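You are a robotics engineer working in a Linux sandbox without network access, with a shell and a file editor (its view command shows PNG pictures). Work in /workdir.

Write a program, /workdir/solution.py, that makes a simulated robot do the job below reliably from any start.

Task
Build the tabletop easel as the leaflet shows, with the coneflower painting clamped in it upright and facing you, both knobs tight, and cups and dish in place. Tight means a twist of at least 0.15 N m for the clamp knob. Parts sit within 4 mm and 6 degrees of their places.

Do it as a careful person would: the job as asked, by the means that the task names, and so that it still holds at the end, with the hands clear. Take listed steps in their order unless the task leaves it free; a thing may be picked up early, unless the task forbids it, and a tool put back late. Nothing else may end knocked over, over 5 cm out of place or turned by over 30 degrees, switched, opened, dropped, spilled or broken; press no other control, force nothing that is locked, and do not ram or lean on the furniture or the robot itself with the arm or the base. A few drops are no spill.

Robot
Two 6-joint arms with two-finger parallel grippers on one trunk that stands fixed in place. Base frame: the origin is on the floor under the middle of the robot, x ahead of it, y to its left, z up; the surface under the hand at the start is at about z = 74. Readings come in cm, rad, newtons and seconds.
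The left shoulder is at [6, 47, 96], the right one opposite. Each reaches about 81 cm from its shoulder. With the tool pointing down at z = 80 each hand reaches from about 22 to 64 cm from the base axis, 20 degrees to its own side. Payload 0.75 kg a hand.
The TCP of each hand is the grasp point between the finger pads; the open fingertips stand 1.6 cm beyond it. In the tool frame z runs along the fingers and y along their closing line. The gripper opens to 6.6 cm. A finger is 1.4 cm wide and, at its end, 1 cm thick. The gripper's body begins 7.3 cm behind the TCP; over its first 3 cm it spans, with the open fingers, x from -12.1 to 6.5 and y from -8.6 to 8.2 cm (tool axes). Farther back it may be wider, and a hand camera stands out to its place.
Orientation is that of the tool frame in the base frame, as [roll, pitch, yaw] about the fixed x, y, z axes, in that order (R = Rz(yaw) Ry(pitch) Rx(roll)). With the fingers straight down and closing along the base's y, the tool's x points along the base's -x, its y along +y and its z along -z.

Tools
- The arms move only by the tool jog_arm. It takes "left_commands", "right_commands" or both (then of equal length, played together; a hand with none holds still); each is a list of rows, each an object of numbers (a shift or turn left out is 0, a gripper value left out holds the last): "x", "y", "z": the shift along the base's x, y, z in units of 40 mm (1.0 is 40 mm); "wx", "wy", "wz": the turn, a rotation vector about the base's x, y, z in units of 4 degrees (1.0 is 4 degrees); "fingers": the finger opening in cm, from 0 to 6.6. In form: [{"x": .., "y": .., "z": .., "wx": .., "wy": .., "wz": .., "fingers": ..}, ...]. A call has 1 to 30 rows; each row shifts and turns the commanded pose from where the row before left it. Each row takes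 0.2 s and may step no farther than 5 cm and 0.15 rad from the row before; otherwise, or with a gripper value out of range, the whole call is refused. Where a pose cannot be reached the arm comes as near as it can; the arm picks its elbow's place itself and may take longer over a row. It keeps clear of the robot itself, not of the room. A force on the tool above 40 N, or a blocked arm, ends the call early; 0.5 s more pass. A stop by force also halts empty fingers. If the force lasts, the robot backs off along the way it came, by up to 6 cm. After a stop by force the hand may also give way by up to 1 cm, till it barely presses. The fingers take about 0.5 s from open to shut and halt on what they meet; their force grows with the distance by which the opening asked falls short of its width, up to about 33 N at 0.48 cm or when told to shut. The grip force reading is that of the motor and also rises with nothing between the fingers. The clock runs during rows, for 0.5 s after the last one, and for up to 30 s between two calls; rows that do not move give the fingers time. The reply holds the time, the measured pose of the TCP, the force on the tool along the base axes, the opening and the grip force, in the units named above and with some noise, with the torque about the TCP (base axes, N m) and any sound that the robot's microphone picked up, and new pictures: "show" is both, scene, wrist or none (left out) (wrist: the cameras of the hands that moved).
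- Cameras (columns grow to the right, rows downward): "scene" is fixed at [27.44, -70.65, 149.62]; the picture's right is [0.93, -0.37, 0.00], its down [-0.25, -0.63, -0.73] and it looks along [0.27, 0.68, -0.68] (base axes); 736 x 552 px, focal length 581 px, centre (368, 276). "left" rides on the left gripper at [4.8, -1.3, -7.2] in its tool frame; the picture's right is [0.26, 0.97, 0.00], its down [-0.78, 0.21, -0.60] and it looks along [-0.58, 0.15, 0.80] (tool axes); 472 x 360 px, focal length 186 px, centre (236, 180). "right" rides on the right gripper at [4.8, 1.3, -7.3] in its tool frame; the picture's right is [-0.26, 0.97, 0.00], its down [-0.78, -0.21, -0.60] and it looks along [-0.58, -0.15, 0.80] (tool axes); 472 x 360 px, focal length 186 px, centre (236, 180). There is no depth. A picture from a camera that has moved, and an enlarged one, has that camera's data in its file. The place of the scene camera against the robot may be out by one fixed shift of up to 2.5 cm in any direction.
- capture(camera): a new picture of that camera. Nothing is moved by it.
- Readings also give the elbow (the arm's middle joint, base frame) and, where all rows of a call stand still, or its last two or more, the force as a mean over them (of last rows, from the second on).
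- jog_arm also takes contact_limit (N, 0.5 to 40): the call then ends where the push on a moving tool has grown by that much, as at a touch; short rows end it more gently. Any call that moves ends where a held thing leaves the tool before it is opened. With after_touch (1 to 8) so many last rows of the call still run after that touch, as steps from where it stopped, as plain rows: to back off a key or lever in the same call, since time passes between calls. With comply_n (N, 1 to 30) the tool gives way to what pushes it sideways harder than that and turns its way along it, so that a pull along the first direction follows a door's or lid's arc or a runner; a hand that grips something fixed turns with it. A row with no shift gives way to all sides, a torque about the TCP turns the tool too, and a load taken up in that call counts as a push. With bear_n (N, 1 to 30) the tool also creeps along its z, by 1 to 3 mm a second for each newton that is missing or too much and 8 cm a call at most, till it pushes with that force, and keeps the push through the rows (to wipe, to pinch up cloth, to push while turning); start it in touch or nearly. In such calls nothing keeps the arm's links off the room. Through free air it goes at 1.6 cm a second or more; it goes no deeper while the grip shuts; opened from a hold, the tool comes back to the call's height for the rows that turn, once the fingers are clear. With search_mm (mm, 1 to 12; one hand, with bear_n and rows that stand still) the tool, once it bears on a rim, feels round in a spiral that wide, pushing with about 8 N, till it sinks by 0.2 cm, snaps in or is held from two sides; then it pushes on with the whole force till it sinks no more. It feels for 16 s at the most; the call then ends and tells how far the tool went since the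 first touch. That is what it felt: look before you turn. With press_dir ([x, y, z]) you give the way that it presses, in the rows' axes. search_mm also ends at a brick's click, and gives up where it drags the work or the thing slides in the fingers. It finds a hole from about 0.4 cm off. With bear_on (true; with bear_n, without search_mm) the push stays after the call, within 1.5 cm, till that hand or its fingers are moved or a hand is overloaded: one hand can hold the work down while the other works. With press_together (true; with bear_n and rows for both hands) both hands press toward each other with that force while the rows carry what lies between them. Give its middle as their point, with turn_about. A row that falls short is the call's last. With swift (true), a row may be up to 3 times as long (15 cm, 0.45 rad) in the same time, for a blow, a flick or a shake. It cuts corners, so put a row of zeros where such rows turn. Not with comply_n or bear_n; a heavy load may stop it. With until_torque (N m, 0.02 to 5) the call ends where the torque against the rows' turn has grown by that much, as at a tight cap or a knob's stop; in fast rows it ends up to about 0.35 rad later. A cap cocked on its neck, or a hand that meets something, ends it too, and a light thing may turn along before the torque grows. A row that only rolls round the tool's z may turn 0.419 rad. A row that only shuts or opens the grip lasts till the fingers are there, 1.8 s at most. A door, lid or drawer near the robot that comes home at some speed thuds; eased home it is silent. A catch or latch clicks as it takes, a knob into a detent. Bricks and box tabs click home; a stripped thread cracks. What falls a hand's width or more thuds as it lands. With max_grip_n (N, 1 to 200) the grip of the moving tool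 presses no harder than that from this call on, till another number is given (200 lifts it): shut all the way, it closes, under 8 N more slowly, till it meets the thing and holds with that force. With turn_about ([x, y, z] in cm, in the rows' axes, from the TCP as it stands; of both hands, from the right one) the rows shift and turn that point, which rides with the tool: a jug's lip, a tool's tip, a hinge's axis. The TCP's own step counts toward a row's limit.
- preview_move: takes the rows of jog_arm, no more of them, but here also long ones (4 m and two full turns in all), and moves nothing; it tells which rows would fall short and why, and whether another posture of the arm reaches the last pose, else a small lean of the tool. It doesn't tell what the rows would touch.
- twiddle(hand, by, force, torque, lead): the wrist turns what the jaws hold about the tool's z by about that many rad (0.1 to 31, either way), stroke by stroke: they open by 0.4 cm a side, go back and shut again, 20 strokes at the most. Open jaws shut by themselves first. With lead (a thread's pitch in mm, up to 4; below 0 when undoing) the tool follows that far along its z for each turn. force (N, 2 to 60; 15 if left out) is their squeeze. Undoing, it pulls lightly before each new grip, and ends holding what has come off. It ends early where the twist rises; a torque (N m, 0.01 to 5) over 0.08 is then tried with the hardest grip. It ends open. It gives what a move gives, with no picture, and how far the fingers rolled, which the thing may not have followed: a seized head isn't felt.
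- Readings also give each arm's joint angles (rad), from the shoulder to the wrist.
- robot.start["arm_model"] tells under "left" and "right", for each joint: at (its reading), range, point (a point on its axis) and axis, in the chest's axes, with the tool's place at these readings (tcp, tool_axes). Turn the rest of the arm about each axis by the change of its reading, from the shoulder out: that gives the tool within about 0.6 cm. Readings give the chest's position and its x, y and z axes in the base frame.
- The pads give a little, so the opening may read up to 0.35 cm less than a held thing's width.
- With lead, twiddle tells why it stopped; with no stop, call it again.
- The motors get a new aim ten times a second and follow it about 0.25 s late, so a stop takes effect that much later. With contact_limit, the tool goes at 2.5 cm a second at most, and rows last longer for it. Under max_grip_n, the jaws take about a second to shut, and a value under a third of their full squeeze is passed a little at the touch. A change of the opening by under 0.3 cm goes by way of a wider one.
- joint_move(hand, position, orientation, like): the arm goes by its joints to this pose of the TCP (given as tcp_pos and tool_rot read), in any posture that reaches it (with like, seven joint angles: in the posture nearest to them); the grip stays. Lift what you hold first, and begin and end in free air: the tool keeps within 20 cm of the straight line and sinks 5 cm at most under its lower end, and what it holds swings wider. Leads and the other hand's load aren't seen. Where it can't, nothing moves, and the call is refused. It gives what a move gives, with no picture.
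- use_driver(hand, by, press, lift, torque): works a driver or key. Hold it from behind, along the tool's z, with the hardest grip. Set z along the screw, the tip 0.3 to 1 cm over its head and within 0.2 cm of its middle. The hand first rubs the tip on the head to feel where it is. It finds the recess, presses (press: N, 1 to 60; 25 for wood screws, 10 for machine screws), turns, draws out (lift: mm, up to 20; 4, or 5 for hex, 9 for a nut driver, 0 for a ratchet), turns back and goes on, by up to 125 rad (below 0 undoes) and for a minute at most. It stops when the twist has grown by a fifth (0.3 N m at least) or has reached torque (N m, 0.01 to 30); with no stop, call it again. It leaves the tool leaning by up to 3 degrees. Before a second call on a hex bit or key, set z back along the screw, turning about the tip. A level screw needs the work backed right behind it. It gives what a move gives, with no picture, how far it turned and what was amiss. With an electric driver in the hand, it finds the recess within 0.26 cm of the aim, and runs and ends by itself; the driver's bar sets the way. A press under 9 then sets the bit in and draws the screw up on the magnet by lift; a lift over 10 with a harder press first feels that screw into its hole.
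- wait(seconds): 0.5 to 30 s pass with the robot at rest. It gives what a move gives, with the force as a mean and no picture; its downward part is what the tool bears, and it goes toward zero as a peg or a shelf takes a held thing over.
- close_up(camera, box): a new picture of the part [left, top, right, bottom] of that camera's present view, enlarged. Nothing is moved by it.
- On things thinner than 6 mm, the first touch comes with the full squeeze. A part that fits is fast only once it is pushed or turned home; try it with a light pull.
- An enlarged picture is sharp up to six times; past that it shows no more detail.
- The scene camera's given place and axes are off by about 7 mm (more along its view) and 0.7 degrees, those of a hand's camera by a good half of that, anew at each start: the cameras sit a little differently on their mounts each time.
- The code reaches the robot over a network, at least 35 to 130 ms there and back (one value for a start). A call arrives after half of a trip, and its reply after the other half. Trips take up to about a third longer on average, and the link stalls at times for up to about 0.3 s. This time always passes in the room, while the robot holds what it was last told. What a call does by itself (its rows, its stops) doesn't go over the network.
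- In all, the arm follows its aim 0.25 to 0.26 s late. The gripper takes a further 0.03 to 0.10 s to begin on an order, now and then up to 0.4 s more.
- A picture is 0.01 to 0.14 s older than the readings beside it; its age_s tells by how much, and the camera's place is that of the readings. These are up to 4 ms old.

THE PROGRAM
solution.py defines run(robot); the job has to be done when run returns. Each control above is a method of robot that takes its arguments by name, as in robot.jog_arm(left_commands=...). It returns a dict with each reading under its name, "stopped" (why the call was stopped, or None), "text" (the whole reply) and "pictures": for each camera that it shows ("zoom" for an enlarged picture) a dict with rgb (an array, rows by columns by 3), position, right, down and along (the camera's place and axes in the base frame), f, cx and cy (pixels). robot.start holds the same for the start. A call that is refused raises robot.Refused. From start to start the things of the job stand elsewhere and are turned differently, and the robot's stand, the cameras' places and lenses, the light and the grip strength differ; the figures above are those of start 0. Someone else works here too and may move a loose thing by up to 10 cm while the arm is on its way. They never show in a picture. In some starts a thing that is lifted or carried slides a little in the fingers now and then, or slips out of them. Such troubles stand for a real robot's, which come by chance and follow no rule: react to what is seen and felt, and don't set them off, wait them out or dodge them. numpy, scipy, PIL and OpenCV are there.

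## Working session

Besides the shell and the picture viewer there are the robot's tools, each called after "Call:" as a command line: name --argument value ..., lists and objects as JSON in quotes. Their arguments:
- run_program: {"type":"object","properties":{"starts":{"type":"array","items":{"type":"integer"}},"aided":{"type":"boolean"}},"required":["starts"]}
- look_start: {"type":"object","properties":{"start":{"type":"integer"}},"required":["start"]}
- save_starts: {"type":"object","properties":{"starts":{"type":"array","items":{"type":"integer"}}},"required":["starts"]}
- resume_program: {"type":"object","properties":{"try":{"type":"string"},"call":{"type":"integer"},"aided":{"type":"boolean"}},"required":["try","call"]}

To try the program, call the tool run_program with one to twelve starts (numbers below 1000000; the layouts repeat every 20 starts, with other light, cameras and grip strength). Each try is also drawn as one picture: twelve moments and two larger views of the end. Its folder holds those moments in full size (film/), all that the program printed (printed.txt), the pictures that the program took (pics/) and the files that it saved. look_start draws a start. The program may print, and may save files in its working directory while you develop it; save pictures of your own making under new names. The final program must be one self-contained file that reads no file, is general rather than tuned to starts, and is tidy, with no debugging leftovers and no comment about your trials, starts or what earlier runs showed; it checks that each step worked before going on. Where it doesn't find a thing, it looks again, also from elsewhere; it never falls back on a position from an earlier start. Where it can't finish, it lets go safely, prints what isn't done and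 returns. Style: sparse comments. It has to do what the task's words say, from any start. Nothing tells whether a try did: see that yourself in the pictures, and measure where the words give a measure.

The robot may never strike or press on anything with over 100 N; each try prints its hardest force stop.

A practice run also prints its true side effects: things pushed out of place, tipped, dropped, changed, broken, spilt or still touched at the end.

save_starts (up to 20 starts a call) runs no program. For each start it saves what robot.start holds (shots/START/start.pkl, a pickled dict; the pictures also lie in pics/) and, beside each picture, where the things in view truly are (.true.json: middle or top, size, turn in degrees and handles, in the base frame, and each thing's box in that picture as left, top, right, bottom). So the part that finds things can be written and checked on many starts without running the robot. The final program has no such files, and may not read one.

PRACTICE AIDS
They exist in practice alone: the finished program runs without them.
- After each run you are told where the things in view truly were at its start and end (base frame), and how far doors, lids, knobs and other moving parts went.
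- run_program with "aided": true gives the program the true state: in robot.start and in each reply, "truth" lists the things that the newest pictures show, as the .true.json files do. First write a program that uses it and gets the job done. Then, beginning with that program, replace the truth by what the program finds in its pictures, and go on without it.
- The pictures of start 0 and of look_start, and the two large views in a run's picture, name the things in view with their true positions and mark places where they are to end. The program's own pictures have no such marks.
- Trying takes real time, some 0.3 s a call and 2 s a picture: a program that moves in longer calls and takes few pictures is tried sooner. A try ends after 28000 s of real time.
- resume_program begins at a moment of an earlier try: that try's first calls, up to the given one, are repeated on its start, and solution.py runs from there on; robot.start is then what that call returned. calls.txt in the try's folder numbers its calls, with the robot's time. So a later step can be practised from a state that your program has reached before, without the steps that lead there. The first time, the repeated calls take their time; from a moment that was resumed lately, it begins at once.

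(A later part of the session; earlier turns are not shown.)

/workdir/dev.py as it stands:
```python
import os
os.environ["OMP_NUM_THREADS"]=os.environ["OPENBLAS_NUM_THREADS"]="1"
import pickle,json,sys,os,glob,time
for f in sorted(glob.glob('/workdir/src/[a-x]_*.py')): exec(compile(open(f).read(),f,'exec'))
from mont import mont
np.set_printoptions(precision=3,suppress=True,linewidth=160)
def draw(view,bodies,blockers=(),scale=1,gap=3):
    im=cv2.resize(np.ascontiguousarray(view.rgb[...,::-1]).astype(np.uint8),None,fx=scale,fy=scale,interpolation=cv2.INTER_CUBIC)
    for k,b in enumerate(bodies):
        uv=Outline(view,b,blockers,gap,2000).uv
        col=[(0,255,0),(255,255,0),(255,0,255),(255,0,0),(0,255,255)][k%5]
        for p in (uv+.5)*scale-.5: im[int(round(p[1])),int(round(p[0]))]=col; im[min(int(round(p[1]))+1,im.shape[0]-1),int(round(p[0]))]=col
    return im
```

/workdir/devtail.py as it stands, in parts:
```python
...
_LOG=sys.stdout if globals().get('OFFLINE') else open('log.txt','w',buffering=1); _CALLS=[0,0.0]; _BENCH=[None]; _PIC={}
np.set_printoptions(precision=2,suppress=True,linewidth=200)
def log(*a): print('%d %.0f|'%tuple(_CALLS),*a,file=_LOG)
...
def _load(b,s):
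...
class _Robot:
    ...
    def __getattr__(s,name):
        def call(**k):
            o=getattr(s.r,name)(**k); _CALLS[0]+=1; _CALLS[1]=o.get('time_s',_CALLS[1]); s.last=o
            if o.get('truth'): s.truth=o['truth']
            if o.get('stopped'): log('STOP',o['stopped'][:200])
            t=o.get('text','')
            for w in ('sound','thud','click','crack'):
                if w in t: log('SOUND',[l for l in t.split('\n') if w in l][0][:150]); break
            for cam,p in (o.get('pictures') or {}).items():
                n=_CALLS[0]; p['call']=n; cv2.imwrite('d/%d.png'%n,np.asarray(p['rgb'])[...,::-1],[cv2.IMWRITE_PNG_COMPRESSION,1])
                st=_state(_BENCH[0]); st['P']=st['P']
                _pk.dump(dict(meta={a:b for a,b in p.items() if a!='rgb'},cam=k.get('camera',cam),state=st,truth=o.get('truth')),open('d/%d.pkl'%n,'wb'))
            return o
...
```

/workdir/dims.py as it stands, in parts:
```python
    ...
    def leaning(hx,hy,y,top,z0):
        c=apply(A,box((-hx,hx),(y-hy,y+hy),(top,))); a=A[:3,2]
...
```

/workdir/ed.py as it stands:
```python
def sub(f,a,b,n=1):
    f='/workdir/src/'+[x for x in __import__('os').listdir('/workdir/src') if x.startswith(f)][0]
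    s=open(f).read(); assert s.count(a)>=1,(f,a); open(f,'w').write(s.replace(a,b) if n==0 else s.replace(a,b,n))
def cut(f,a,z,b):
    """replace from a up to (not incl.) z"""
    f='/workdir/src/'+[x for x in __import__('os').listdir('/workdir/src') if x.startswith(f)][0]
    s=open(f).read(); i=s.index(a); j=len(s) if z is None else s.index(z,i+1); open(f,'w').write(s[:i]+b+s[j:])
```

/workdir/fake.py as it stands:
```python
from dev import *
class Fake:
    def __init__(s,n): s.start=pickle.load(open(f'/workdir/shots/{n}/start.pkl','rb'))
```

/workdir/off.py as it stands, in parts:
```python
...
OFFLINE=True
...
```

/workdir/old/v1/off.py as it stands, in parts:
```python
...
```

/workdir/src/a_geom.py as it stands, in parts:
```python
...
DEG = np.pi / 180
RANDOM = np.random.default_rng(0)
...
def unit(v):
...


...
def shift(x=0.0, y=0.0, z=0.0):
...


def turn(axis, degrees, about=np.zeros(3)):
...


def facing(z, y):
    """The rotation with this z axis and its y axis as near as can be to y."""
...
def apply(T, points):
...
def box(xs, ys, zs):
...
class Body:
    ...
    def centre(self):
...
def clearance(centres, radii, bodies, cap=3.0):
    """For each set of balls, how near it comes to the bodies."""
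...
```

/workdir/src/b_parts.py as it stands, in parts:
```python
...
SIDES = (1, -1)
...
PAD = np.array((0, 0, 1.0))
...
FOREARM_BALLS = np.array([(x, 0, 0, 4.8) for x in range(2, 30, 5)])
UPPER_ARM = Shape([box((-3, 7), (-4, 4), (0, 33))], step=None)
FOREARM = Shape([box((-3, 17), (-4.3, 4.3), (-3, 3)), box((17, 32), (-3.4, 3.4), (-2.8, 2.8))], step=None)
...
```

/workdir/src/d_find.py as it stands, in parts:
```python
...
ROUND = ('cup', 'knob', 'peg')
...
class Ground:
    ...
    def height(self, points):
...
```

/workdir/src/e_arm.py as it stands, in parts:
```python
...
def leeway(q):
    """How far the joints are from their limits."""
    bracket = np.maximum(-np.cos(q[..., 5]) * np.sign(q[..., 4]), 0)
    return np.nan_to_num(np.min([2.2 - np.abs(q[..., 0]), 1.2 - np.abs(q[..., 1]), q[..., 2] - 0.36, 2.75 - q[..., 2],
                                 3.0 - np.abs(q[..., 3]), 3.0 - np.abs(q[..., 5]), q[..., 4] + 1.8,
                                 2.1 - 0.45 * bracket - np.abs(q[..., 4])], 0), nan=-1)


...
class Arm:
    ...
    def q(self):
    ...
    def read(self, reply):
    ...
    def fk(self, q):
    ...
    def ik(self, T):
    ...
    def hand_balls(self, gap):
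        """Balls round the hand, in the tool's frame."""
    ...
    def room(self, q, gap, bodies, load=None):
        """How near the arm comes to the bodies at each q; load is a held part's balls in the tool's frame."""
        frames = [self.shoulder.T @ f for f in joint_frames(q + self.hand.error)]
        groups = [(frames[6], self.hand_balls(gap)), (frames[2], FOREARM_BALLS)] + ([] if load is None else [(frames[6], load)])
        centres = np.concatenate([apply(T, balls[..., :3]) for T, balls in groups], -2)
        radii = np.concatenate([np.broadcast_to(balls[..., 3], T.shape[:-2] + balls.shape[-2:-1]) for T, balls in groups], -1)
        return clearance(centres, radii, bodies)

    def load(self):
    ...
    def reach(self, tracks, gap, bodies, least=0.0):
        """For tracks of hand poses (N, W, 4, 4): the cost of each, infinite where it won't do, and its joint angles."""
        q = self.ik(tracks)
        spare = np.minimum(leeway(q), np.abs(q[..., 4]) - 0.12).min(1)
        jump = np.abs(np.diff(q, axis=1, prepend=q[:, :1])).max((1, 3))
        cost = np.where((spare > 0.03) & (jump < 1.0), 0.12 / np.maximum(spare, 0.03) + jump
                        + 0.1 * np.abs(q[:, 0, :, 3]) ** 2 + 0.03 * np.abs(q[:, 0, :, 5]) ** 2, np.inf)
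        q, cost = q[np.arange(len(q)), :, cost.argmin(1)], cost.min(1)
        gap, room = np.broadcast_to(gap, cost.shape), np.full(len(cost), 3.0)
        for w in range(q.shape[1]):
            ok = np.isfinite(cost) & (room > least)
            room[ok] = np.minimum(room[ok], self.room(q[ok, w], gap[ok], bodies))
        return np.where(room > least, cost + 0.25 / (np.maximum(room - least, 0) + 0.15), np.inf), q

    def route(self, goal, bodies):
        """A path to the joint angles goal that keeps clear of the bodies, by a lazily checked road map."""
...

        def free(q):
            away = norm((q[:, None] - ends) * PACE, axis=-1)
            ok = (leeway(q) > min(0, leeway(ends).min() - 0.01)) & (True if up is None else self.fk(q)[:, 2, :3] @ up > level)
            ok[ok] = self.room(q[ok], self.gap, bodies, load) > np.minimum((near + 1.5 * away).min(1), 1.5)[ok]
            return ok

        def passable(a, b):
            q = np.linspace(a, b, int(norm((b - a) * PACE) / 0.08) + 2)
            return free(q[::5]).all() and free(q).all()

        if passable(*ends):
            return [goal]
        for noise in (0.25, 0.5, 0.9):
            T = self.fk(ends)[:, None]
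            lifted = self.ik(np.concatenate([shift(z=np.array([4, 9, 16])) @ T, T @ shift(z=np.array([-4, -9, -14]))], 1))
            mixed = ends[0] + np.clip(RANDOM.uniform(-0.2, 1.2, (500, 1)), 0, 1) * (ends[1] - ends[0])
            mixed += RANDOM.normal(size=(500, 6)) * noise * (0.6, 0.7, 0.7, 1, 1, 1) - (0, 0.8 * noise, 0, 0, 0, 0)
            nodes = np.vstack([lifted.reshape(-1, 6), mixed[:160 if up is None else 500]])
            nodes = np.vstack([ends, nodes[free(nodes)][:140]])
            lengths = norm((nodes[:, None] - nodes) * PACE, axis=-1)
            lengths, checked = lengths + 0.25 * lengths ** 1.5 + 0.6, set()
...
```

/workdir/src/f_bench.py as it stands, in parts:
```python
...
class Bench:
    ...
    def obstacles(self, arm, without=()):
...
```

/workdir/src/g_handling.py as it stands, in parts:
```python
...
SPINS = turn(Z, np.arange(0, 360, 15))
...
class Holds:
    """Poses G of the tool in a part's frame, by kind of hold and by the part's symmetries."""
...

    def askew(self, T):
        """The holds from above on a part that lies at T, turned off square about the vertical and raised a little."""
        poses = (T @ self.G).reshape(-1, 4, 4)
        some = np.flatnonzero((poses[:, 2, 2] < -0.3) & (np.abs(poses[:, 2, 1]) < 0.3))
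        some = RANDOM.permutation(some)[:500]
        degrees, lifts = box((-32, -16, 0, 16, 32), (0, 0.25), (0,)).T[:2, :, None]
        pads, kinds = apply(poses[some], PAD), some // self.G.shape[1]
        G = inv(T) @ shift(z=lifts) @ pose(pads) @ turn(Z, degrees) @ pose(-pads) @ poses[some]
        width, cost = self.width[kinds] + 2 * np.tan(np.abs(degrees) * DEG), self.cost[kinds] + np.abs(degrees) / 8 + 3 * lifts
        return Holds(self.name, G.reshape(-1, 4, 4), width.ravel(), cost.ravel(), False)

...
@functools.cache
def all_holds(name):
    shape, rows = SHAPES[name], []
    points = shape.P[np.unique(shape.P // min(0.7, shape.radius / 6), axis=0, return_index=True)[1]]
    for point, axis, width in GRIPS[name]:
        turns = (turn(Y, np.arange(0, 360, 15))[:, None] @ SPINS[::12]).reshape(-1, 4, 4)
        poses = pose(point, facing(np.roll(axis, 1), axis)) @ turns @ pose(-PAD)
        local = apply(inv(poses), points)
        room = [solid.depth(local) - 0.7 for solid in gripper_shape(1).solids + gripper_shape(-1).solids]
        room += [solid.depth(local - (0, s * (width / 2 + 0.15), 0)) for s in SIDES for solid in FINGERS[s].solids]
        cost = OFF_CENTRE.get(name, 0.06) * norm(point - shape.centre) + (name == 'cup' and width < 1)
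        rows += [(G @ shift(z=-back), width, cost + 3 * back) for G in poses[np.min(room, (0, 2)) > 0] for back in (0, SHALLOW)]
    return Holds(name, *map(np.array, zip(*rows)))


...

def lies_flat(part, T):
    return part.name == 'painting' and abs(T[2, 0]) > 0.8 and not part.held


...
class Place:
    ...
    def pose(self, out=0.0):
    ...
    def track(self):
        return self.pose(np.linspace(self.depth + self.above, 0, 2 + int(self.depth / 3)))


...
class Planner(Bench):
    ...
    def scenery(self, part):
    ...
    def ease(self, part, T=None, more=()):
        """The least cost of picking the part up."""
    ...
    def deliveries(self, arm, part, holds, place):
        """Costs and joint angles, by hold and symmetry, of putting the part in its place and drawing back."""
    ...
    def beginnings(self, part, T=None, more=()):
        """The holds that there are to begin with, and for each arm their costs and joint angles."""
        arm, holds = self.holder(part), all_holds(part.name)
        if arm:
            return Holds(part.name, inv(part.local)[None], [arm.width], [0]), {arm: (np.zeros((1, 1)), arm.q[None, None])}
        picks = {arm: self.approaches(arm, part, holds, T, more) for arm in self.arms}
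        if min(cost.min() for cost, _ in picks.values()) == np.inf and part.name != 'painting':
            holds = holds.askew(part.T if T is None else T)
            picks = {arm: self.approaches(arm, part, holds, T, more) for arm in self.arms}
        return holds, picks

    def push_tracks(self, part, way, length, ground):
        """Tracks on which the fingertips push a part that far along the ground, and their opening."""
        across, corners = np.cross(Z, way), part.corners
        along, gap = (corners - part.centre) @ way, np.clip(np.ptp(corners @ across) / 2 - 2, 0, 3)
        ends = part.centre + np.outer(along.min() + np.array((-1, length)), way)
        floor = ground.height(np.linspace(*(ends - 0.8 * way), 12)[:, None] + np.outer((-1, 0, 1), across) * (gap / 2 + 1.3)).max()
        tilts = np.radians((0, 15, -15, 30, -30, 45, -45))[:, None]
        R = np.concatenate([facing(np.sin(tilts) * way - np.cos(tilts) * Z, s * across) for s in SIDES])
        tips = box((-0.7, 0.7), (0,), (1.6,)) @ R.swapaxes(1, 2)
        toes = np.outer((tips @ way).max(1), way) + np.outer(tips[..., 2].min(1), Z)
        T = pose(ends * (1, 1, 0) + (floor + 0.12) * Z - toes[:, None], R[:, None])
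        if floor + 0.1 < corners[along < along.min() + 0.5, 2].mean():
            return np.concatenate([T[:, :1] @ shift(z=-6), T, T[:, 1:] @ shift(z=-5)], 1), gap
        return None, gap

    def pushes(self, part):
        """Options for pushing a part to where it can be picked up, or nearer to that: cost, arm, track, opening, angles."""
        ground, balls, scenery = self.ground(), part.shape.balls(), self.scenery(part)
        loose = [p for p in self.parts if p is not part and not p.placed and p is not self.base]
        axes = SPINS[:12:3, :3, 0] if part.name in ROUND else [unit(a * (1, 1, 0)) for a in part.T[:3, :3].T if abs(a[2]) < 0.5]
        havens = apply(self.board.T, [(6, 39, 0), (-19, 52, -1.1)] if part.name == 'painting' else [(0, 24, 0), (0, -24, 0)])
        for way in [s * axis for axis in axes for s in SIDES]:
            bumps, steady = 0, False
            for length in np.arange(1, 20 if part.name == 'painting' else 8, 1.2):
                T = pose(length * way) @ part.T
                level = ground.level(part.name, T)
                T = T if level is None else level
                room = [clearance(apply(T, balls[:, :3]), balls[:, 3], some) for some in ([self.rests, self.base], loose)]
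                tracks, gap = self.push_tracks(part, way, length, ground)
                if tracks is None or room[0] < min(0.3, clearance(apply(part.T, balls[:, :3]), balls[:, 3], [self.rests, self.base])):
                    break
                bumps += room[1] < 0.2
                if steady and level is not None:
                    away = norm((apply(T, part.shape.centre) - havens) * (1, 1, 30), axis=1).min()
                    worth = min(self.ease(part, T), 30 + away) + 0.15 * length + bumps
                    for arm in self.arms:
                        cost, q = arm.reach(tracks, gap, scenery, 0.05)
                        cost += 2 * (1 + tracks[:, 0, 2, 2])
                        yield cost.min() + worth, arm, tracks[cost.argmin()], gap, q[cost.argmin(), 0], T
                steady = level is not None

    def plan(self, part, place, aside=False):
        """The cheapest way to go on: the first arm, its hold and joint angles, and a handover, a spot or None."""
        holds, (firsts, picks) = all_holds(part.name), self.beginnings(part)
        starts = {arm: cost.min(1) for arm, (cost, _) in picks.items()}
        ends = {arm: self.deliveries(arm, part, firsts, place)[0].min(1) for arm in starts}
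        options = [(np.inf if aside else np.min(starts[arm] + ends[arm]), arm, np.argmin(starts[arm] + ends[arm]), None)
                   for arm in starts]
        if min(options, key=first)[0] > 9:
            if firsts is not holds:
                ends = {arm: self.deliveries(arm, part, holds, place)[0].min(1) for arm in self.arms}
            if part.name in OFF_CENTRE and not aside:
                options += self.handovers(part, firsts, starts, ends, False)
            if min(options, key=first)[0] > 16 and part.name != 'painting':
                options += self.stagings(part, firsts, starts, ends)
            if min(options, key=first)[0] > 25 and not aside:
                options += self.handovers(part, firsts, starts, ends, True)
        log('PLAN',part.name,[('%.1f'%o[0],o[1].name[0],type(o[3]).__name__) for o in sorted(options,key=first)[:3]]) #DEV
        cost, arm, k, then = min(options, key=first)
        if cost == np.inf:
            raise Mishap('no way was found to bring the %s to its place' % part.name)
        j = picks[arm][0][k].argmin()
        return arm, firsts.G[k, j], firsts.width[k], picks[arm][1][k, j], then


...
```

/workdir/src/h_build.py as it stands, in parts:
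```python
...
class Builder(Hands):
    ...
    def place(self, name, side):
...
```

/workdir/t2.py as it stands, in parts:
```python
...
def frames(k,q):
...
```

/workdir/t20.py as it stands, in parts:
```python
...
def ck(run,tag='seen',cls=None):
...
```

View /workdir/runs/022_start16/film.png

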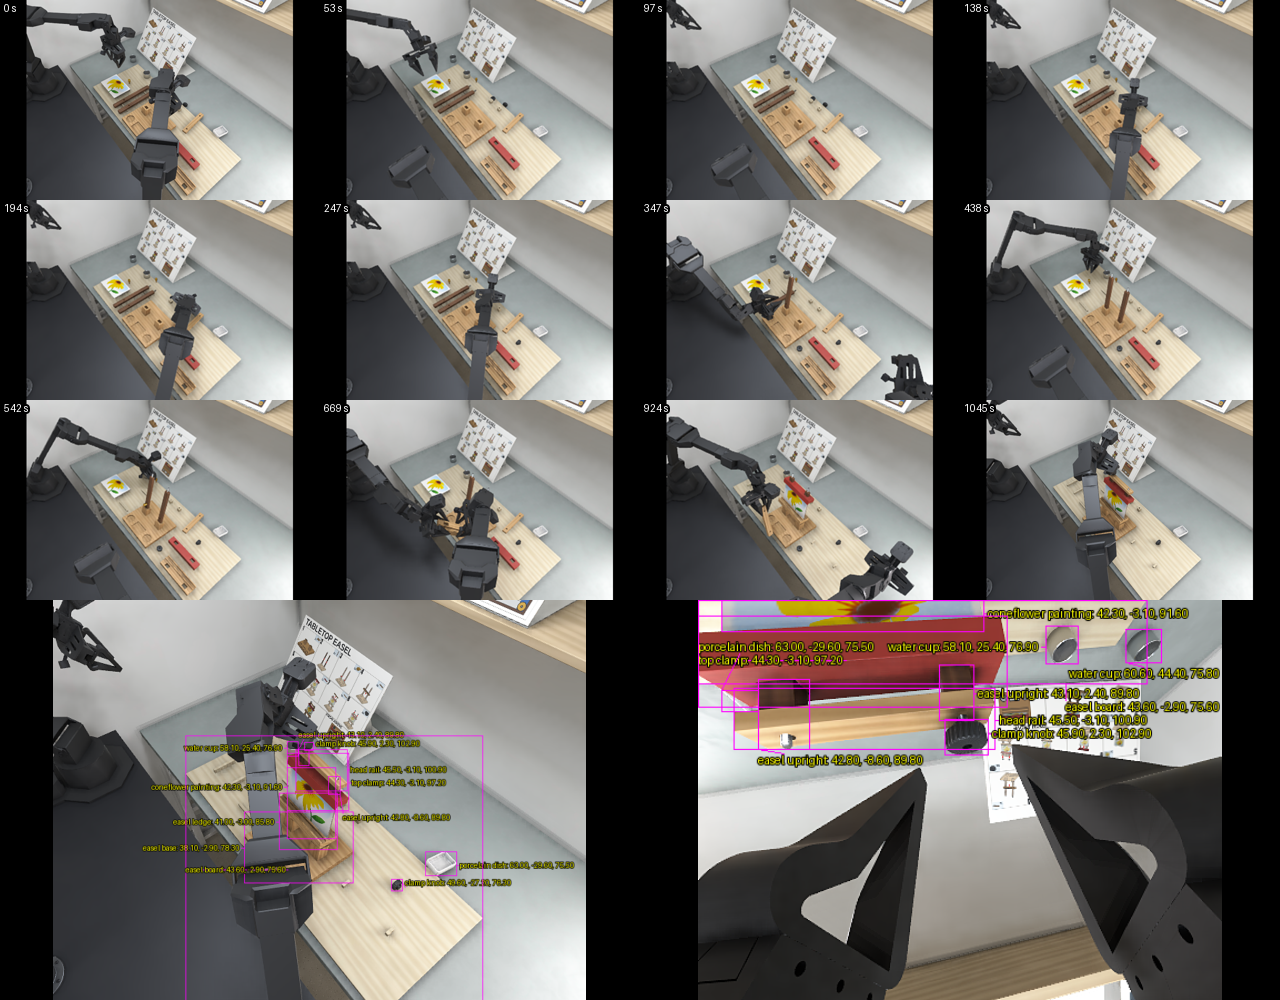

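```bash
cd /workdir && tail -9 runs/022_start16/calls.txt | cut -c1-220; cat > t30.py <<'E'
exec(open("off.py").read())
import glob
run=sys.argv[1]
for n in sys.argv[2:]:
    d=pickle.load(open(f'runs/{run}/d/{n}.pkl','rb')); st=d['state']
    print(n,[(b['name'],b['q'].round(2)) for b in st['bodies'] if b['q'] is not None],[a['home'] for a in st['arms']], st['bodies'][-1]['local'][:3,3])
E
python t30.py 022_start16 648 649 650; ls runs/022_start16/film | tr '\n' ' '; cat runs/022_start16/printed.txt | head
```

```text
651 1025.5 s jog_arm
652 1027.8 s jog_arm
653 1031.5 s jog_arm
654 1034.8 s jog_arm
655 1036.6 s jog_arm
656 1038.0 s jog_arm
657 1039.0 s jog_arm
658 1040.1 s jog_arm
659 1044.8 s jog_arm
648 [('left hand', array([-0.52, -0.07,  1.84, -0.93,  0.76,  0.72])), ('right hand', array([ 1.01,  0.79,  0.54, -0.39,  1.37,  0.75]))] [array([ 0.  , -1.  ,  2.15,  0.  ,  1.3 ,  0.  ]), array([-1.6 , -1.  ,  2.15,  0.  ,  1.3 ,  0.  ])] [42.8 -3.9 75.1]
649 [('left hand', array([-0.52, -0.07,  1.84, -0.93,  0.76,  0.72])), ('right hand', array([ 1.01,  0.79,  0.54, -0.39,  1.37,  0.75]))] [array([ 0.  , -1.  ,  2.15,  0.  ,  1.3 ,  0.  ]), array([-1.6 , -1.  ,  2.15,  0.  ,  1.3 ,  0.  ])] [42.8 -3.9 75.1]
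650 [('left hand', array([-0.52, -0.07,  1.84, -0.93,  0.76,  0.72])), ('right hand', array([ 1.01,  0.79,  0.54, -0.39,  1.37,  0.75]))] [array([ 0.  , -1.  ,  2.15,  0.  ,  1.3 ,  0.  ]), array([-1.6 , -1.  ,  2.15,  0.  ,  1.3 ,  0.  ])] [42.8 -3.9 75.1]
00_0s.png 01_53s.png 02_97s.png 03_138s.png 04_194s.png 05_247s.png 06_347s.png 07_438s.png 08_542s.png 09_669s.png 10_924s.png 11_1045s.png EXC rive
    self.send(list(part), **limits)
    ~~~~~~~~~^^^^^^^^^^^^^^^^^^^^^^
  File "solution.py", line 1113, in send
    raise Mishap(reply['stopped'])
<run_path>.Mishap: stopped in row 20 (left hand): the arm was blocked (upper arm on something outside); the commanded pose is now the measured one
```

```bash
cd /workdir && F='|   fit .*[0-9] *[0-9.]*s$\|CHECKPOINT\||     [a-z]* [0-9]\|^  \|^Trace\|^$\|^During'; grep -A400 "STEP peg" runs/022_start14/log.txt | grep -v "$F" | sed 's/  */ /g' | cut -c1-150 | tail -52; grep "SITE\|MISHAP\|ASIDE\|SHOVE\|STOP\|REST" runs/022_start{10,2}/log.txt | cut -c1-150
```

```text
129 247| PLAN peg [('2.6', 'l', 'NoneType'), ('inf', 'r', 'NoneType')]
129 247| hold left [0. 0. 0.85] z [-0.5 0. -0.87] y [ 0. -1. -0.] q [-0.39 0.64 1.47 0.32 0.54 -0.64]
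139 272| closing, off by [-0.08 -0.1 0. ] [-12.3 4. 3.7]
140 273| gap 1.25 for 1.40
143 275| PLAN peg [('1.9', 'l', 'NoneType')]
143 275| hold left [-0.09 0.01 0.85] z [-0.5 0. -0.87] y [ 0. -1. -0.] q [-0.35 0.8 1.29 0.2 0.53 -0.43]
152 298| sight 3 doubt 0.033 off [ 0.34 -0.18 1.93] [ 0.67 0.49 -0.18]
157 302| sight 3 doubt 0.031 off [ 0.05 -0.08 0.55] [ 0.08 0.61 -0.18]
162 306| sight 3 doubt 0.030 off [0. 0.04 0.29] [-0.1 0.58 -0.38]
163 308| entered to 0.68 [ 0.07 -0.05] [-5. 10.3 2.2]
164 310| push to 0.02: 0.09 [-0.01 -0.02] [-4.6 8.8 3.1]
170 315| REST peg [-0.04 -0.03 0.09 -0.32 -4.84 1.48]
170 315| STEP peg -1
170 315| PLAN peg [('2.8', 'r', 'NoneType'), ('inf', 'l', 'NoneType')]
170 315| hold right [0. 0. 0.85] z [-0.25 0.43 -0.87] y [-0.87 -0.5 -0. ] q [ 0.52 0.73 1.31 -0.09 0.55 0.11]
182 342| closing, off by [0.3 0.08 0.12] [1. 0.4 2.4]
183 343| gap 1.25 for 1.40
185 345| PLAN peg [('6.9', 'r', 'Spot'), ('inf', 'r', 'NoneType')]
185 345| hold right [ 0.06 -0.07 0.61] z [-0.21 0.39 -0.89] y [-0.89 -0.46 0.01] q [ 0.49 0.88 1.16 0.08 0.53 -0.23]
193 358| MISHAP the peg is not where it was
205 373| STEP peg -1
205 373| PLAN peg [('3.7', 'r', 'NoneType'), ('inf', 'l', 'NoneType')]
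205 373| hold right [ 0. 0. -0.25] z [-1. 0. 0.] y [0. 0. 1.] q [ 0.45 0.7 1.27 -0.01 1.14 2.71]
214 397| closing, off by [ 0.07 0.02 -0. ] [-8.8 -4.3 3.9]
215 399| gap 3.38 for 3.50
217 401| PLAN peg [('1.0', 'r', 'NoneType')]
217 401| hold right [ 0.03 -0.15 -0.21] z [-1. -0.02 0. ] y [ 0. -0. 1.] q [ 0.45 0.77 1.3 -0.01 1.04 2.71]
225 417| sight 3 doubt 0.047 off [0.21 0. 1.93] [-0.38 -0.05 0.36]
234 427| sight 3 doubt 0.050 off [-0.19 0.15 0.9 ] [-0.07 0.39 -0.4 ]
245 436| sight 3 doubt 0.140 off [-0.13 -0.01 0.85] [-2.3 -0.32 -0.39]
246 440| entered to 0.55 [0.17 0.1 ] [-12.1 -4.7 8.6]
247 442| push to 0.15: 0.48 [0.33 0.21] [-13.3 -4.4 8.7]
248 444| push to -0.50: -0.21 [0.48 0.36] [-13.2 -5.2 9.7]
254 449| MISHAP the peg did not stay in its place
266 471| STEP peg -1
266 471| PLAN peg [('3.1', 'r', 'NoneType'), ('4.9', 'l', 'NoneType')]
266 471| hold right [0. 0. 0.85] z [-0. 0. -1.] y [0. 1. 0.] q [ 1.21 0.65 2. 1.11 -1.14 -0.5 ]
271 492| PLAN peg [('4.3', 'r', 'NoneType'), ('inf', 'l', 'NoneType')]
271 492| hold right [0.29 0. 0.93] z [-0.97 0. -0.26] y [ 0. -1. -0.] q [ 0.93 0.54 1.49 -0.26 0.92 -2.15]
279 509| closing, off by [ 0.03 -0.04 0.02] [0.6 0.5 4.2]
280 510| gap 1.23 for 1.40
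282 512| PLAN peg [('2.4', 'r', 'NoneType')]
282 512| hold right [ 0.21 -0.02 0.88] z [-0.97 -0. -0.25] y [ 0. -1. 0.] q [ 0.91 0.64 1.47 -0.27 0.84 -2.14]
289 526| sight 3 doubt 0.097 off [-0.28 0.13 2.23] [1.81 1.06 0.03]
293 529| sight 3 doubt 0.074 off [ 0.05 -0.02 0.63] [ 0.34 -0.17 0.06]
301 536| sight 3 doubt 0.069 off [-0.08 -0.03 0.28] [ 0.28 -0.03 0.03]
302 539| entered to 0.43 [0.12 0.41] [-11. -5.7 5.3]
303 541| push to 0.27: 0.80 [0.06 0.71] [-12.2 -5.7 4.9]
304 543| push to -0.50: 0.11 [0.24 0.86] [-12. -5.7 5.3]
310 548| MISHAP the peg did not stay in its place
310 548| Traceback (most recent call last):
<run_path>.Mishap: the peg did not stay in its place
runs/022_start10/log.txt:41 91| SITE (np.float64(1.6248411156438125), np.float64(94.50406091963204))
runs/022_start10/log.txt:65 135| SITE (np.float64(0.6399425890868482), np.float64(3.3559533259390157))
runs/022_start10/log.txt:76 159| STOP stopped in row 7 (left hand): the held thing left the tool; the commanded pose is now the measured one
runs/022_start10/log.txt:76 159| MISHAP stopped in row 7 (left hand): the held thing left the tool; the commanded pose is now the measured one
runs/022_start10/log.txt:129 236|    REST upright [-0.01 -0.   -0.1  -0.19  0.35  0.48]
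runs/022_start10/log.txt:174 321|    REST upright [-0.02 -0.02 -0.01  0.08  0.26  0.72]
runs/022_start2/log.txt:42 92| SITE (np.float64(0.20187032125124008), np.float64(0.10636465142035083))
runs/022_start2/log.txt:90 164|    REST upright [ 0.02  0.02 -0.03 -0.    0.11  0.97]
runs/022_start2/log.txt:154 277|    REST upright [-0.02 -0.01  0.01  0.02  0.22  0.44]
runs/022_start2/log.txt:211 355|    REST peg [-0.08 -0.03  0.08 -2.35 -4.37 -0.88]
runs/022_start2/log.txt:309 480|    REST peg [-0.1   0.08  0.15 -5.73 -5.02 -2.36]
runs/022_start2/log.txt:398 602|    REST ledge [ 0.08 -0.01  0.03  0.16 -4.38  0.32]
runs/022_start2/log.txt:414 631| MISHAP no clear way for the left arm
runs/022_start2/log.txt:463 685|    REST painting [ 0.11 -0.04  0.01  0.31  4.41  0.24]
runs/022_start2/log.txt:516 745|    REST clamp [ 0.   -0.08  0.01  0.05  3.52 -0.23]
```

```bash
cd /workdir && cat off.py; cat > t31.py <<'E'
exec(open("t20.py").read().split("if __name__")[0])
def at(run,n):
    d=pickle.load(open(f'runs/{run}/d/{n}.pkl','rb')); st=d['state']
    try: st=dict(pickle.load(open(f'runs/{run}/d/{n}.after','rb')),P=st['P'])
    except FileNotFoundError: pass
    b=Builder(Fake(int(run.split('start')[1])%20)); _load(b,st); return b
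if __name__=='__main__':
    b=at('022_start16',443); a=b.arms[0]; p=a.held; pl=b.place('painting',0)
    h=Holds(p.name,inv(p.local)[None],[a.width],[0]); c,q=b.deliveries(a,p,h,pl); q=q[0,c.argmin()]
    print(a.q,q,a.room(np.array([a.q,q]),a.gap,b.obstacles(a),a.load()),leeway(np.array([a.q,q])))
    for body in b.obstacles(a): 
        r=a.room(np.linspace(a.q,q,12),a.gap,[body],a.load())
        if r.min()<2: print(body.name,r)
    for i in range(3):
        t=time.time()
        try: print(np.array(a.route(q,b.obstacles(a))))
        except Mishap as e: print(e)
        print(time.time()-t)
E
python t31.py
```

```text
exec(open("dev.py").read()); exec(open("fake.py").read().split("\n",1)[1])
OFFLINE=True
exec(open('/workdir/devtail.py').read())
def loadview(run,n,b=None,after=True):
    d=pickle.load(open(f'{run}/d/{n}.pkl','rb'))
    if b is None: b=Bench(Fake(int(run.split('start')[-1])%20))
    st=d['state']
    if after and os.path.exists(f'{run}/d/{n}.after'):
        a=pickle.load(open(f'{run}/d/{n}.after','rb'))
        a['P']=st['P']; st=a
    _load(b,st)
    p=dict(d['meta'],rgb=cv2.imread(f'{run}/d/{n}.png')[...,::-1].copy())
    arm={'left':b.arms[0],'right':b.arms[1]}.get(d['cam'])
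    v=View(p,arm.camera if arm else b.camera,arm.fingers+arm.other.bodies if arm else b.arms[0].bodies+b.arms[1].bodies+[b.trunk])
    v.cam=d['cam']; v.truth=d['truth']
    return b,v
def calls(run): return sorted(int(f.split('/')[-1][:-4]) for f in glob.glob(run+'/d/*.pkl'))
TN={'easel base':'base','easel upright':'upright','easel ledge':'ledge','stop peg':'peg','water cup':'cup','coneflower painting':'painting','top clamp':'clamp','head rail':'rail','porcelain dish':'dish','clamp knob':'knob','tabletop easel leaflet':'leaflet'}
[ 0.23  0.4   2.19 -1.16  1.28  1.  ] [-0.51  0.63  1.78  1.15 -1.24 -0.8 ] [3.  0.4] [0.56 0.54]
board [ 3.   -0.72 -0.59  1.59  2.38  0.48 -0.69  0.9   3.    3.    3.    3.  ]
rests [3.   0.22 3.   3.   3.   3.   3.   3.   3.   3.   3.   3.  ]
leaflet [ 3.    3.    3.    3.    3.    3.   -0.22  0.14 -0.27  3.    3.    3.  ]
table [ 3.   -4.14 -4.05 -4.09 -4.13 -4.06 -4.15 -4.05  1.58  3.    3.    3.  ]
upright [3.  3.  3.  3.  3.  3.  3.  3.  3.  3.  3.  0.4]
upright [3.  3.  3.  3.  3.  3.  3.  3.  3.  3.  3.  0.4]
ledge [3.   3.   3.   3.   3.   3.   3.   3.   3.   3.   3.   1.49]
no clear way for the left arm
3.0974221229553223
[[ 0.23  0.16  2.15 -1.1   1.41  0.73]
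 [ 0.25  0.    1.74 -0.07  1.09 -0.14]
 [-0.51  0.32  1.68  1.32 -1.12 -1.23]
 [-0.51  0.54  1.78  1.19 -1.21 -0.89]
 [-0.51  0.63  1.78  1.15 -1.24 -0.8 ]]
2.295675039291382
[[ 0.23  0.16  2.15 -1.1   1.41  0.73]
 [-0.1   0.05  2.02 -0.69  0.68  0.59]
 [-0.51  0.32  1.68  1.32 -1.12 -1.23]
 [-0.51  0.54  1.78  1.19 -1.21 -0.89]
 [-0.51  0.63  1.78  1.15 -1.24 -0.8 ]]
2.1000711917877197
```

```bash
cd /workdir && cat > t32.py <<'E'
exec(open("t20.py").read().split("if __name__")[0])
b=ck('018_start3'); p=b.kit[7]; h=all_holds('dish'); a=b.arms[1]
G=h.G[:,0]; pad=apply(G,PAD)
for pt in ((0,3.15),(2.05,0),(0,0)):
    s=(norm(pad[:,:2]-pt,axis=1)<.1)
    print(pt,sorted(set(np.degrees(np.arccos(-G[s,2,2])).round().astype(int).tolist())))
T=(p.T@h.G).reshape(-1,4,4); q=a.ik(T); lw=leeway(q).max(1)
w=T[:,:3,3]-19.97*T[:,:3,2]; d=norm(w-a.shoulder.T[:3,3],axis=1)
for i in np.argsort(d)[:10]: print(d[i].round(1),lw[i].round(2),T[i,:3,2],apply(h.G.reshape(-1,4,4)[i],PAD))
print(p.T, a.shoulder.T[:3,3], b.board.T[:3,3])
E
python t32.py
```

```text
(0, 3.15) [0, 15, 30, 45, 165, 180]
(2.05, 0) [0, 15, 30, 45, 150, 165, 180]
(0, 0) [0, 15, 30, 45, 60, 75, 90, 105, 120, 135, 150, 165, 180]
60.1 -0.11 [ 0.44  0.46 -0.77] [ 0.21 -3.15  1.61]
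60.3 -0.14 [ 0.44  0.46 -0.77] [-0.   -3.15  1.4 ]
61.3 -1.0 [ 0.44  0.46 -0.77] [0.21 3.15 1.61]
61.5 -1.0 [ 0.44  0.46 -0.77] [0.   3.15 1.4 ]
64.7 -1.0 [ 0.27  0.32 -0.91] [ 0.15 -3.15  1.66]
64.7 -1.0 [ 0.27  0.32 -0.91] [ 0.15 -3.15  1.66]
64.8 -1.0 [ 0.27  0.32 -0.91] [-0.   -3.15  1.4 ]
64.8 -1.0 [ 0.27  0.32 -0.91] [-0.   -3.15  1.4 ]
65.8 -1.0 [ 0.27  0.32 -0.91] [0.15 3.15 1.66]
65.8 -1.0 [ 0.27  0.32 -0.91] [0.15 3.15 1.66]
[[-0.73  0.68  0.11 62.76]
 [-0.68 -0.73  0.02 -4.28]
 [ 0.09 -0.06  0.99 74.5 ]
 [ 0.    0.    0.    1.  ]] [  2.35 -46.34  96.01] [42.8 -0.4 75.1]
```

```bash
cd /workdir && python -c "
import pickle
s=pickle.load(open('shots/3/start.pkl','rb'))
for j in s['arm_model']['left']['joints'] if 'joints' in s['arm_model']['left'] else s['arm_model']['left']: print(j if isinstance(j,str) else j.get('range'))
"; python - <<'E'
import json,glob,numpy as np
for n in range(20):
    T={}
    for f in glob.glob(f'/workdir/shots/{n}/pics/*.true.json'):
        d=json.load(open(f)); d=d if isinstance(d,list) else d.get('things',d)
        for t in d: T[(t['name'],tuple(np.round(t['centre'],0)))]=t
    out=[]
    for (name,_),t in T.items():
        c=np.array(t['centre']); d=min(np.hypot(c[0]-6,c[1]-s*47) for s in (1,-1))
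        if d>66 and 'leaflet' not in name: out.append('%s %.1f'%(name.split()[-1],d))
    b=[t['centre'] for t in T.values() if t['name']=='easel board'][0]
    print(n,np.round(b[:2],1),out)
E
```

```text
at
range
point
axis
slides
tcp
tool_axes
0 [50.5 -6. ] ['peg 70.0', 'cup 69.9', 'rail 69.6']
1 [50.2 -6.7] ['peg 69.0', 'dish 72.1']
2 [50. -6.] ['dish 68.3', 'knob 69.6', 'knob 71.4']
3 [45.5 -1. ] ['peg 71.1', 'dish 72.7']
4 [45.5 -1. ] ['knob 66.3']
5 [44.9  1.7] ['peg 74.0', 'dish 68.6']
6 [45.5  9. ] ['dish 69.4', 'knob 71.8']
7 [45.5  7.3] []
8 [45.5 -1. ] ['rail 70.1', 'knob 66.0', 'knob 71.4']
9 [45.5  9. ] ['peg 69.2', 'knob 70.2']
10 [45.5 -1. ] ['cup 68.5', 'dish 66.4']
11 [45.5 -1. ] ['knob 69.3', 'knob 69.7']
12 [45.5 -1. ] []
13 [50.5 -6. ] ['knob 70.1']
14 [45.5 -1. ] ['dish 72.7', 'knob 71.6']
15 [49.2 -6. ] ['peg 68.8', 'cup 68.4', 'knob 68.2', 'knob 72.3']
16 [43.6 -2.9] ['knob 69.6', 'knob 68.7']
17 [44.5  4.3] ['dish 72.8']
18 [45.5  9. ] ['cup 68.2', 'dish 72.2']
19 [45.5  9. ] ['peg 66.8', 'dish 66.9', 'knob 69.0', 'knob 72.5']
```

```bash
cd /workdir && python -c "
import pickle
s=pickle.load(open('shots/3/start.pkl','rb'))
print(s['arm_model']['left']['range'], s['arm_model']['right']['range'])
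"; python - <<'E'
import pickle,glob,numpy as np
m=0;out=[]
for f in glob.glob('/workdir/runs/0[12]*/d/*.pkl'):
    try: st=pickle.load(open(f,'rb'))['state']
    except Exception: continue
    for b in st['bodies']:
        if b.get('q') is not None: out.append(b['q'])
out=np.array(out); print(out.min(0).round(3),out.max(0).round(3))
E
```

```text
[[-3.05433, 3.05433], [-1.81514, 1.22173], [0.0, 0.0], [0.03491, 3.10669], [-3.05433, 3.05433], [-1.8326, 2.19911], [-3.05433, 3.05433]] [[-3.05433, 3.05433], [-1.81514, 1.22173], [0.0, 0.0], [0.03491, 3.10669], [-3.05433, 3.05433], [-1.8326, 2.19911], [-3.05433, 3.05433]]
[-1.648 -1.121  0.494 -1.861 -1.437 -2.97 ] [1.625 1.068 2.519 1.754 1.78  2.714]
```

```bash
cd /workdir && python - <<'E'
from ed import *
# arm
sub('e',"2.2 - np.abs(q[..., 0]), 1.2 - np.abs(q[..., 1]), q[..., 2] - 0.36, 2.75 - q[..., 2],\n                                 3.0 - np.abs(q[..., 3]), 3.0 - np.abs(q[..., 5]), q[..., 4] + 1.8,",
 "2.2 - np.abs(q[..., 0]), 1.24 - np.abs(q[..., 1]), q[..., 2] - 0.36, 2.75 - q[..., 2],\n                                 3.0 - np.abs(q[..., 3]), 3.0 - np.abs(q[..., 5]), q[..., 4] + 1.8,")
sub('e',"groups = [(frames[6], self.hand_balls(gap)), (frames[2], FOREARM_BALLS)] + ([] if load is None else [(frames[6], load)])",
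 "groups = [(frames[6], self.hand_balls(gap)), (frames[2], FOREARM_BALLS), (frames[1], ELBOW_BALLS)]\n        groups += [] if load is None else [(frames[6], load)]")
sub('b',"UPPER_ARM =","ELBOW_BALLS = np.array([(0, 0, 30, 5.0)])\nUPPER_ARM =")
sub('e',"0.12 / np.maximum(spare, 0.03) + jump\n","0.12 / np.maximum(spare, 0.03) + jump + 1.5 * (q[:, 0, :, 4] < 0)\n")
sub('e',"""            ok = (leeway(q) > min(0, leeway(ends).min() - 0.01)) & (True if up is None else self.fk(q)[:, 2, :3] @ up > level)
""","""            ok = (leeway(q) > min(0, leeway(ends).min() - 0.01)) & (q[:, 4] > bent)
            ok &= up is None or self.fk(q)[:, 2, :3] @ up > level
""")
sub('e',"""
        def free(q):
""","""        bent = 0.1 if ends[:, 4].min() > 0.1 else -np.inf

        def free(q):
""")
sub('e',"for noise in (0.25, 0.5, 0.9):","for noise in (0.25, 0.5, 0.9, 0.35, 0.7, 1.2):")
# holds
sub('g','''    def askew(self, T):
        """The holds from above on a part that lies at T, turned off square about the vertical and raised a little."""''','''    def askew(self, T, shoulders):
        """Some holds from above on a part that lies at T, turned off square about the vertical and raised a little."""''')
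sub('g',"        some = RANDOM.permutation(some)[:500]\n","""        stretch = np.min([norm(apply(poses[some], -20 * Z) - shoulder, axis=1) for shoulder in shoulders], 0)
        some = np.union1d(some[np.argsort(stretch)[:200]], RANDOM.permutation(some)[:400])
""")
sub('g',"def all_holds(name):","def all_holds(name, degrees=15):")
sub('g',"turn(Y, np.arange(0, 360, 15))[:, None] @ SPINS[::12]","turn(Y, np.arange(0, 360, degrees))[:, None] @ SPINS[::12]")
sub('g',"holds = holds.askew(part.T if T is None else T)","holds = all_holds(part.name, 5).askew(part.T if T is None else T, [arm.shoulder.T[:3, 3] for arm in self.arms])")
sub('g',"        return self.pose(np.linspace(self.depth + self.above, 0, 2 + int(self.depth / 3)))",
 "        return self.pose(np.r_[self.depth + self.above, np.linspace(self.depth, 0, 2 + int(self.depth / 3))])")
E
python - <<'E'
s=open('/workdir/devtail.py').read()
s=s.replace("            if o.get('truth'): s.truth","""            if 'left_joint angles' in o and _BENCH[0]:
                print(_CALLS[0],name,*[(a.name[0],(np.delete(o[a.name+'_joint angles'],2)*a.signs).round(2).tolist(),a.aim.round(2).tolist(),o[a.name+'_force'],o[a.name+'_finger_gap']) for a in _BENCH[0].arms if a.name+'_commands' in k],o['text'][:300].split('time_s')[0].replace('\\n',' '),file=_MOV)
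            if o.get('truth'): s.truth""")
s=s.replace("np.set_printoptions","_MOV=sys.stdout if globals().get('OFFLINE') else open('moves.txt','w',buffering=1)\nnp.set_printoptions",1)
open('/workdir/devtail.py','w').write(s)
E
time python t20.py 018_start3 022_start14
```

```text
== 018_start3 [42.8 -0.4] []
[push dish 66 [2. 2.]]
  FAIL room no push for dish
  upr:l  upr:l  peg:l  peg:l  led:r>l  pai:l  cla:r>l  rai:r>l  kno:l  kno:r  dis:
  FAIL dish 0 [64.5 -2.8 74.9] up [0. 0. 1.] left pick 0 goal 10 right pick 0 goal 11 no push for dish
  cup:l  cup:l 24s
== 022_start14 [47.   0.3] []
l_kno   upr:l  upr:l  peg:l  peg:r  led:r>l  pai:[push painting 8 [2. 0.]]l>r  cla:r  rai:r  kno:l  kno:r_kno r  dis:r_dis r  cup:l  cup:l 28s
real	0m53.820s
user	0m51.040s
sys	0m2.710s
```

```bash
cd /workdir && cat > t32.py <<'E'
exec(open("t20.py").read().split("if __name__")[0])
b=ck('018_start3'); p=b.kit[7]; a=b.arms[1]
h=all_holds('dish',5).askew(p.T,[x.shoulder.T[:3,3] for x in b.arms])
T=(p.T@h.G).reshape(-1,4,4); q=a.ik(T)[:,0]; lw=leeway(q)
w=T[:,:3,3]-19.97*T[:,:3,2]; d=norm(w-a.shoulder.T[:3,3],axis=1)
for i in np.argsort(-lw)[:8]: print(d[i].round(1),lw[i].round(2),q[i],T[i,:3,2],apply(h.G.reshape(-1,4,4)[i],PAD), a.room(q[i],2,b.scenery(p)))
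print(a.hand.error)
E
python t32.py
```

```text
60.0 -0.05 [ 0.68  1.29  0.48 -0.15  0.73 -2.85] [ 0.55  0.32 -0.77] [ 0.24 -3.16  1.86] -0.9068351688394349
60.0 -0.06 [ 0.68  1.3   0.48 -0.15  0.73 -2.85] [ 0.55  0.32 -0.77] [ 0.21 -3.15  1.61] -1.1189602425436163
60.1 -0.07 [0.62 1.31 0.45 0.19 0.76 2.91] [ 0.44  0.46 -0.77] [ 0.24 -3.16  1.86] -0.38366591010273465
60.1 -0.07 [0.62 1.31 0.45 0.19 0.75 2.91] [ 0.44  0.46 -0.77] [ 0.21 -3.15  1.61] -0.583026705501974
60.2 -0.08 [ 0.68  1.32  0.43 -0.15  0.76 -2.85] [ 0.55  0.32 -0.77] [ 0.02 -3.16  1.65] -1.0260748288265475
60.2 -0.09 [ 0.68  1.33  0.42 -0.15  0.76 -2.85] [ 0.55  0.32 -0.77] [-0.   -3.15  1.4 ] -1.2176023608650304
60.3 -0.1 [0.62 1.34 0.4  0.18 0.78 2.92] [ 0.44  0.46 -0.77] [ 0.02 -3.16  1.65] -0.6824608039586937
60.3 -0.1 [0.62 1.34 0.39 0.18 0.78 2.92] [ 0.44  0.46 -0.77] [-0.   -3.15  1.4 ] -0.8828353389675219
[ 0.   -0.   -0.    0.01 -0.05  0.02]
```

```bash
cd /workdir && python - <<'E'
from ed import *
cut('g',"    def push_tracks(","    def plan(",'''    def push_tracks(self, part, way, length, ground):
        """Kinds of track on which the fingertips push a part that far along the ground, with their opening."""
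        across, corners = np.cross(Z, way), part.corners
        along, gap = (corners - part.centre) @ way, np.clip(np.ptp(corners @ across) / 2 - 2, 0, 3)

        def tracks(R, ends, height, lead):
            tips = box((-0.7, 0.7), (0,), (1.6,)) @ R.swapaxes(1, 2)
            toes = lead * np.outer((tips @ way).max(1), way) + np.outer(tips[..., 2].min(1), Z)
            T = pose(ends * (1, 1, 0) + height * Z - toes[:, None] - (1 - lead) * R[:, None, :, 2] * (1.6, 1.6, 0), R[:, None])
            return np.concatenate([T[:, :1] @ shift(z=-6), T, T[:, 1:] @ shift(z=-5)], 1)

        ends = part.centre + np.outer(along.min() + np.array((-1, length)), way)
        floor = ground.height(np.linspace(*(ends - 0.8 * way), 12)[:, None] + np.outer((-1, 0, 1), across) * (gap / 2 + 1.3)).max()
        if floor + 0.1 < corners[along < along.min() + 0.5, 2].mean():
            R = np.concatenate([facing(leaning(way, np.arange(-45, 46, 15)), s * across) for s in SIDES])
            yield tracks(R, ends, floor + 0.12, 1), gap
        if part.name == 'dish' and part.T[2, 2] > 0.8:
            outs = [unit((part.centre - arm.shoulder.T[:3, 3]) * (1, 1, 0)) for arm in self.arms]
            R = np.concatenate([facing(leaning(out, np.arange(30, 56, 5)), np.cross(Z, out)) for out in outs])
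            yield tracks(R, part.centre + np.outer((0, length + 1), way), part.centre[2] + 0.15, 0), 0

    def pushes(self, part):
        """Options for pushing a part to where it can be picked up, or nearer to that: cost, arm, track, opening, angles, pose."""
        ground, balls, scenery = self.ground(), part.shape.balls(), self.scenery(part)
        flat, loose = part.name == 'painting', [p for p in self.parts if p is not part and not p.placed and p is not self.base]
        havens = apply(self.board.T, [(6, 39, 0), (-19, 52, -1.1)] if flat else [(0, 24, 0), (0, -24, 0)])
        axes = [unit(a * (1, 1, 0)) for a in part.T[:3, :3].T if abs(a[2]) < 0.5]

        def away(T):
            return norm((apply(T, part.shape.centre) - havens) * (1, 1, 30 * flat), axis=1).min()

        def room(T, bodies):
            return clearance(apply(T, balls[:, :3]), balls[:, 3], bodies)

        for way in [s * axis for axis in ((self.board.T @ SPINS[:12:3])[:, :3, 0] if part.name in ROUND + ('dish',) else axes)
                    for s in SIDES]:
            bumps, steady = 0, False
            for length in np.arange(1, 20 if flat else 8, 1.2):
                T = pose(length * way) @ part.T
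                level = ground.level(part.name, T)
                T = T if level is None else level
                if any(room(T, [body]) < min(least, room(part.T, [body]) - 0.1)
                       for body, least in ((self.rests, 0.3), (self.base, 0.3), (self.board, -0.1))):
                    break
                bumps += room(T, loose) < 0.2
                wanted, steady = steady and level is not None or not flat, level is not None
                options = [(*arm.reach(tracks, gap, scenery, 0.05), arm, tracks, gap) for arm in self.arms
                           for tracks, gap in self.push_tracks(part, way, length, ground) if wanted]
                if any(np.isfinite(option[0]).any() for option in options):
                    worth = min(self.ease(part, T), 30 + away(T) if away(T) < away(part.T) - 1 else np.inf)
                    for cost, q, arm, tracks, gap in options:
                        cost += 2 * (1 + tracks[:, 0, 2, 2]) + worth + 0.15 * length + bumps + 3 * (level is None)
                        yield cost.min(), arm, tracks[cost.argmin()], gap, q[cost.argmin(), 0], T

''')
sub('g',"def lies_flat(",'''def leaning(way, degrees):
    """Downward directions that lean along a level way by these angles."""
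    return np.outer(np.sin(degrees * DEG), way) - np.outer(np.cos(degrees * DEG), Z)


def lies_flat(''')
E
time python t20.py 018_start3 022_start14
```

```text
== 018_start3 [42.8 -0.4] []
[push dish 13 [-0. -6.]]  upr:l  upr:l  peg:l  peg:l  led:r>l  pai:l  cla:r>l  rai:r>l  kno:l  kno:r  dis:r_dis r  cup:l  cup:l 35s
== 022_start14 [47.   0.3] []
l_kno   upr:l  upr:l  peg:l  peg:r  led:r>l  pai:[push painting 8 [2. 0.]]l>r  cla:r  rai:r  kno:l  kno:r_kno r  dis:r_dis r  cup:l  cup:l 29s
real	1m4.977s
user	1m0.676s
sys	0m4.240s
```

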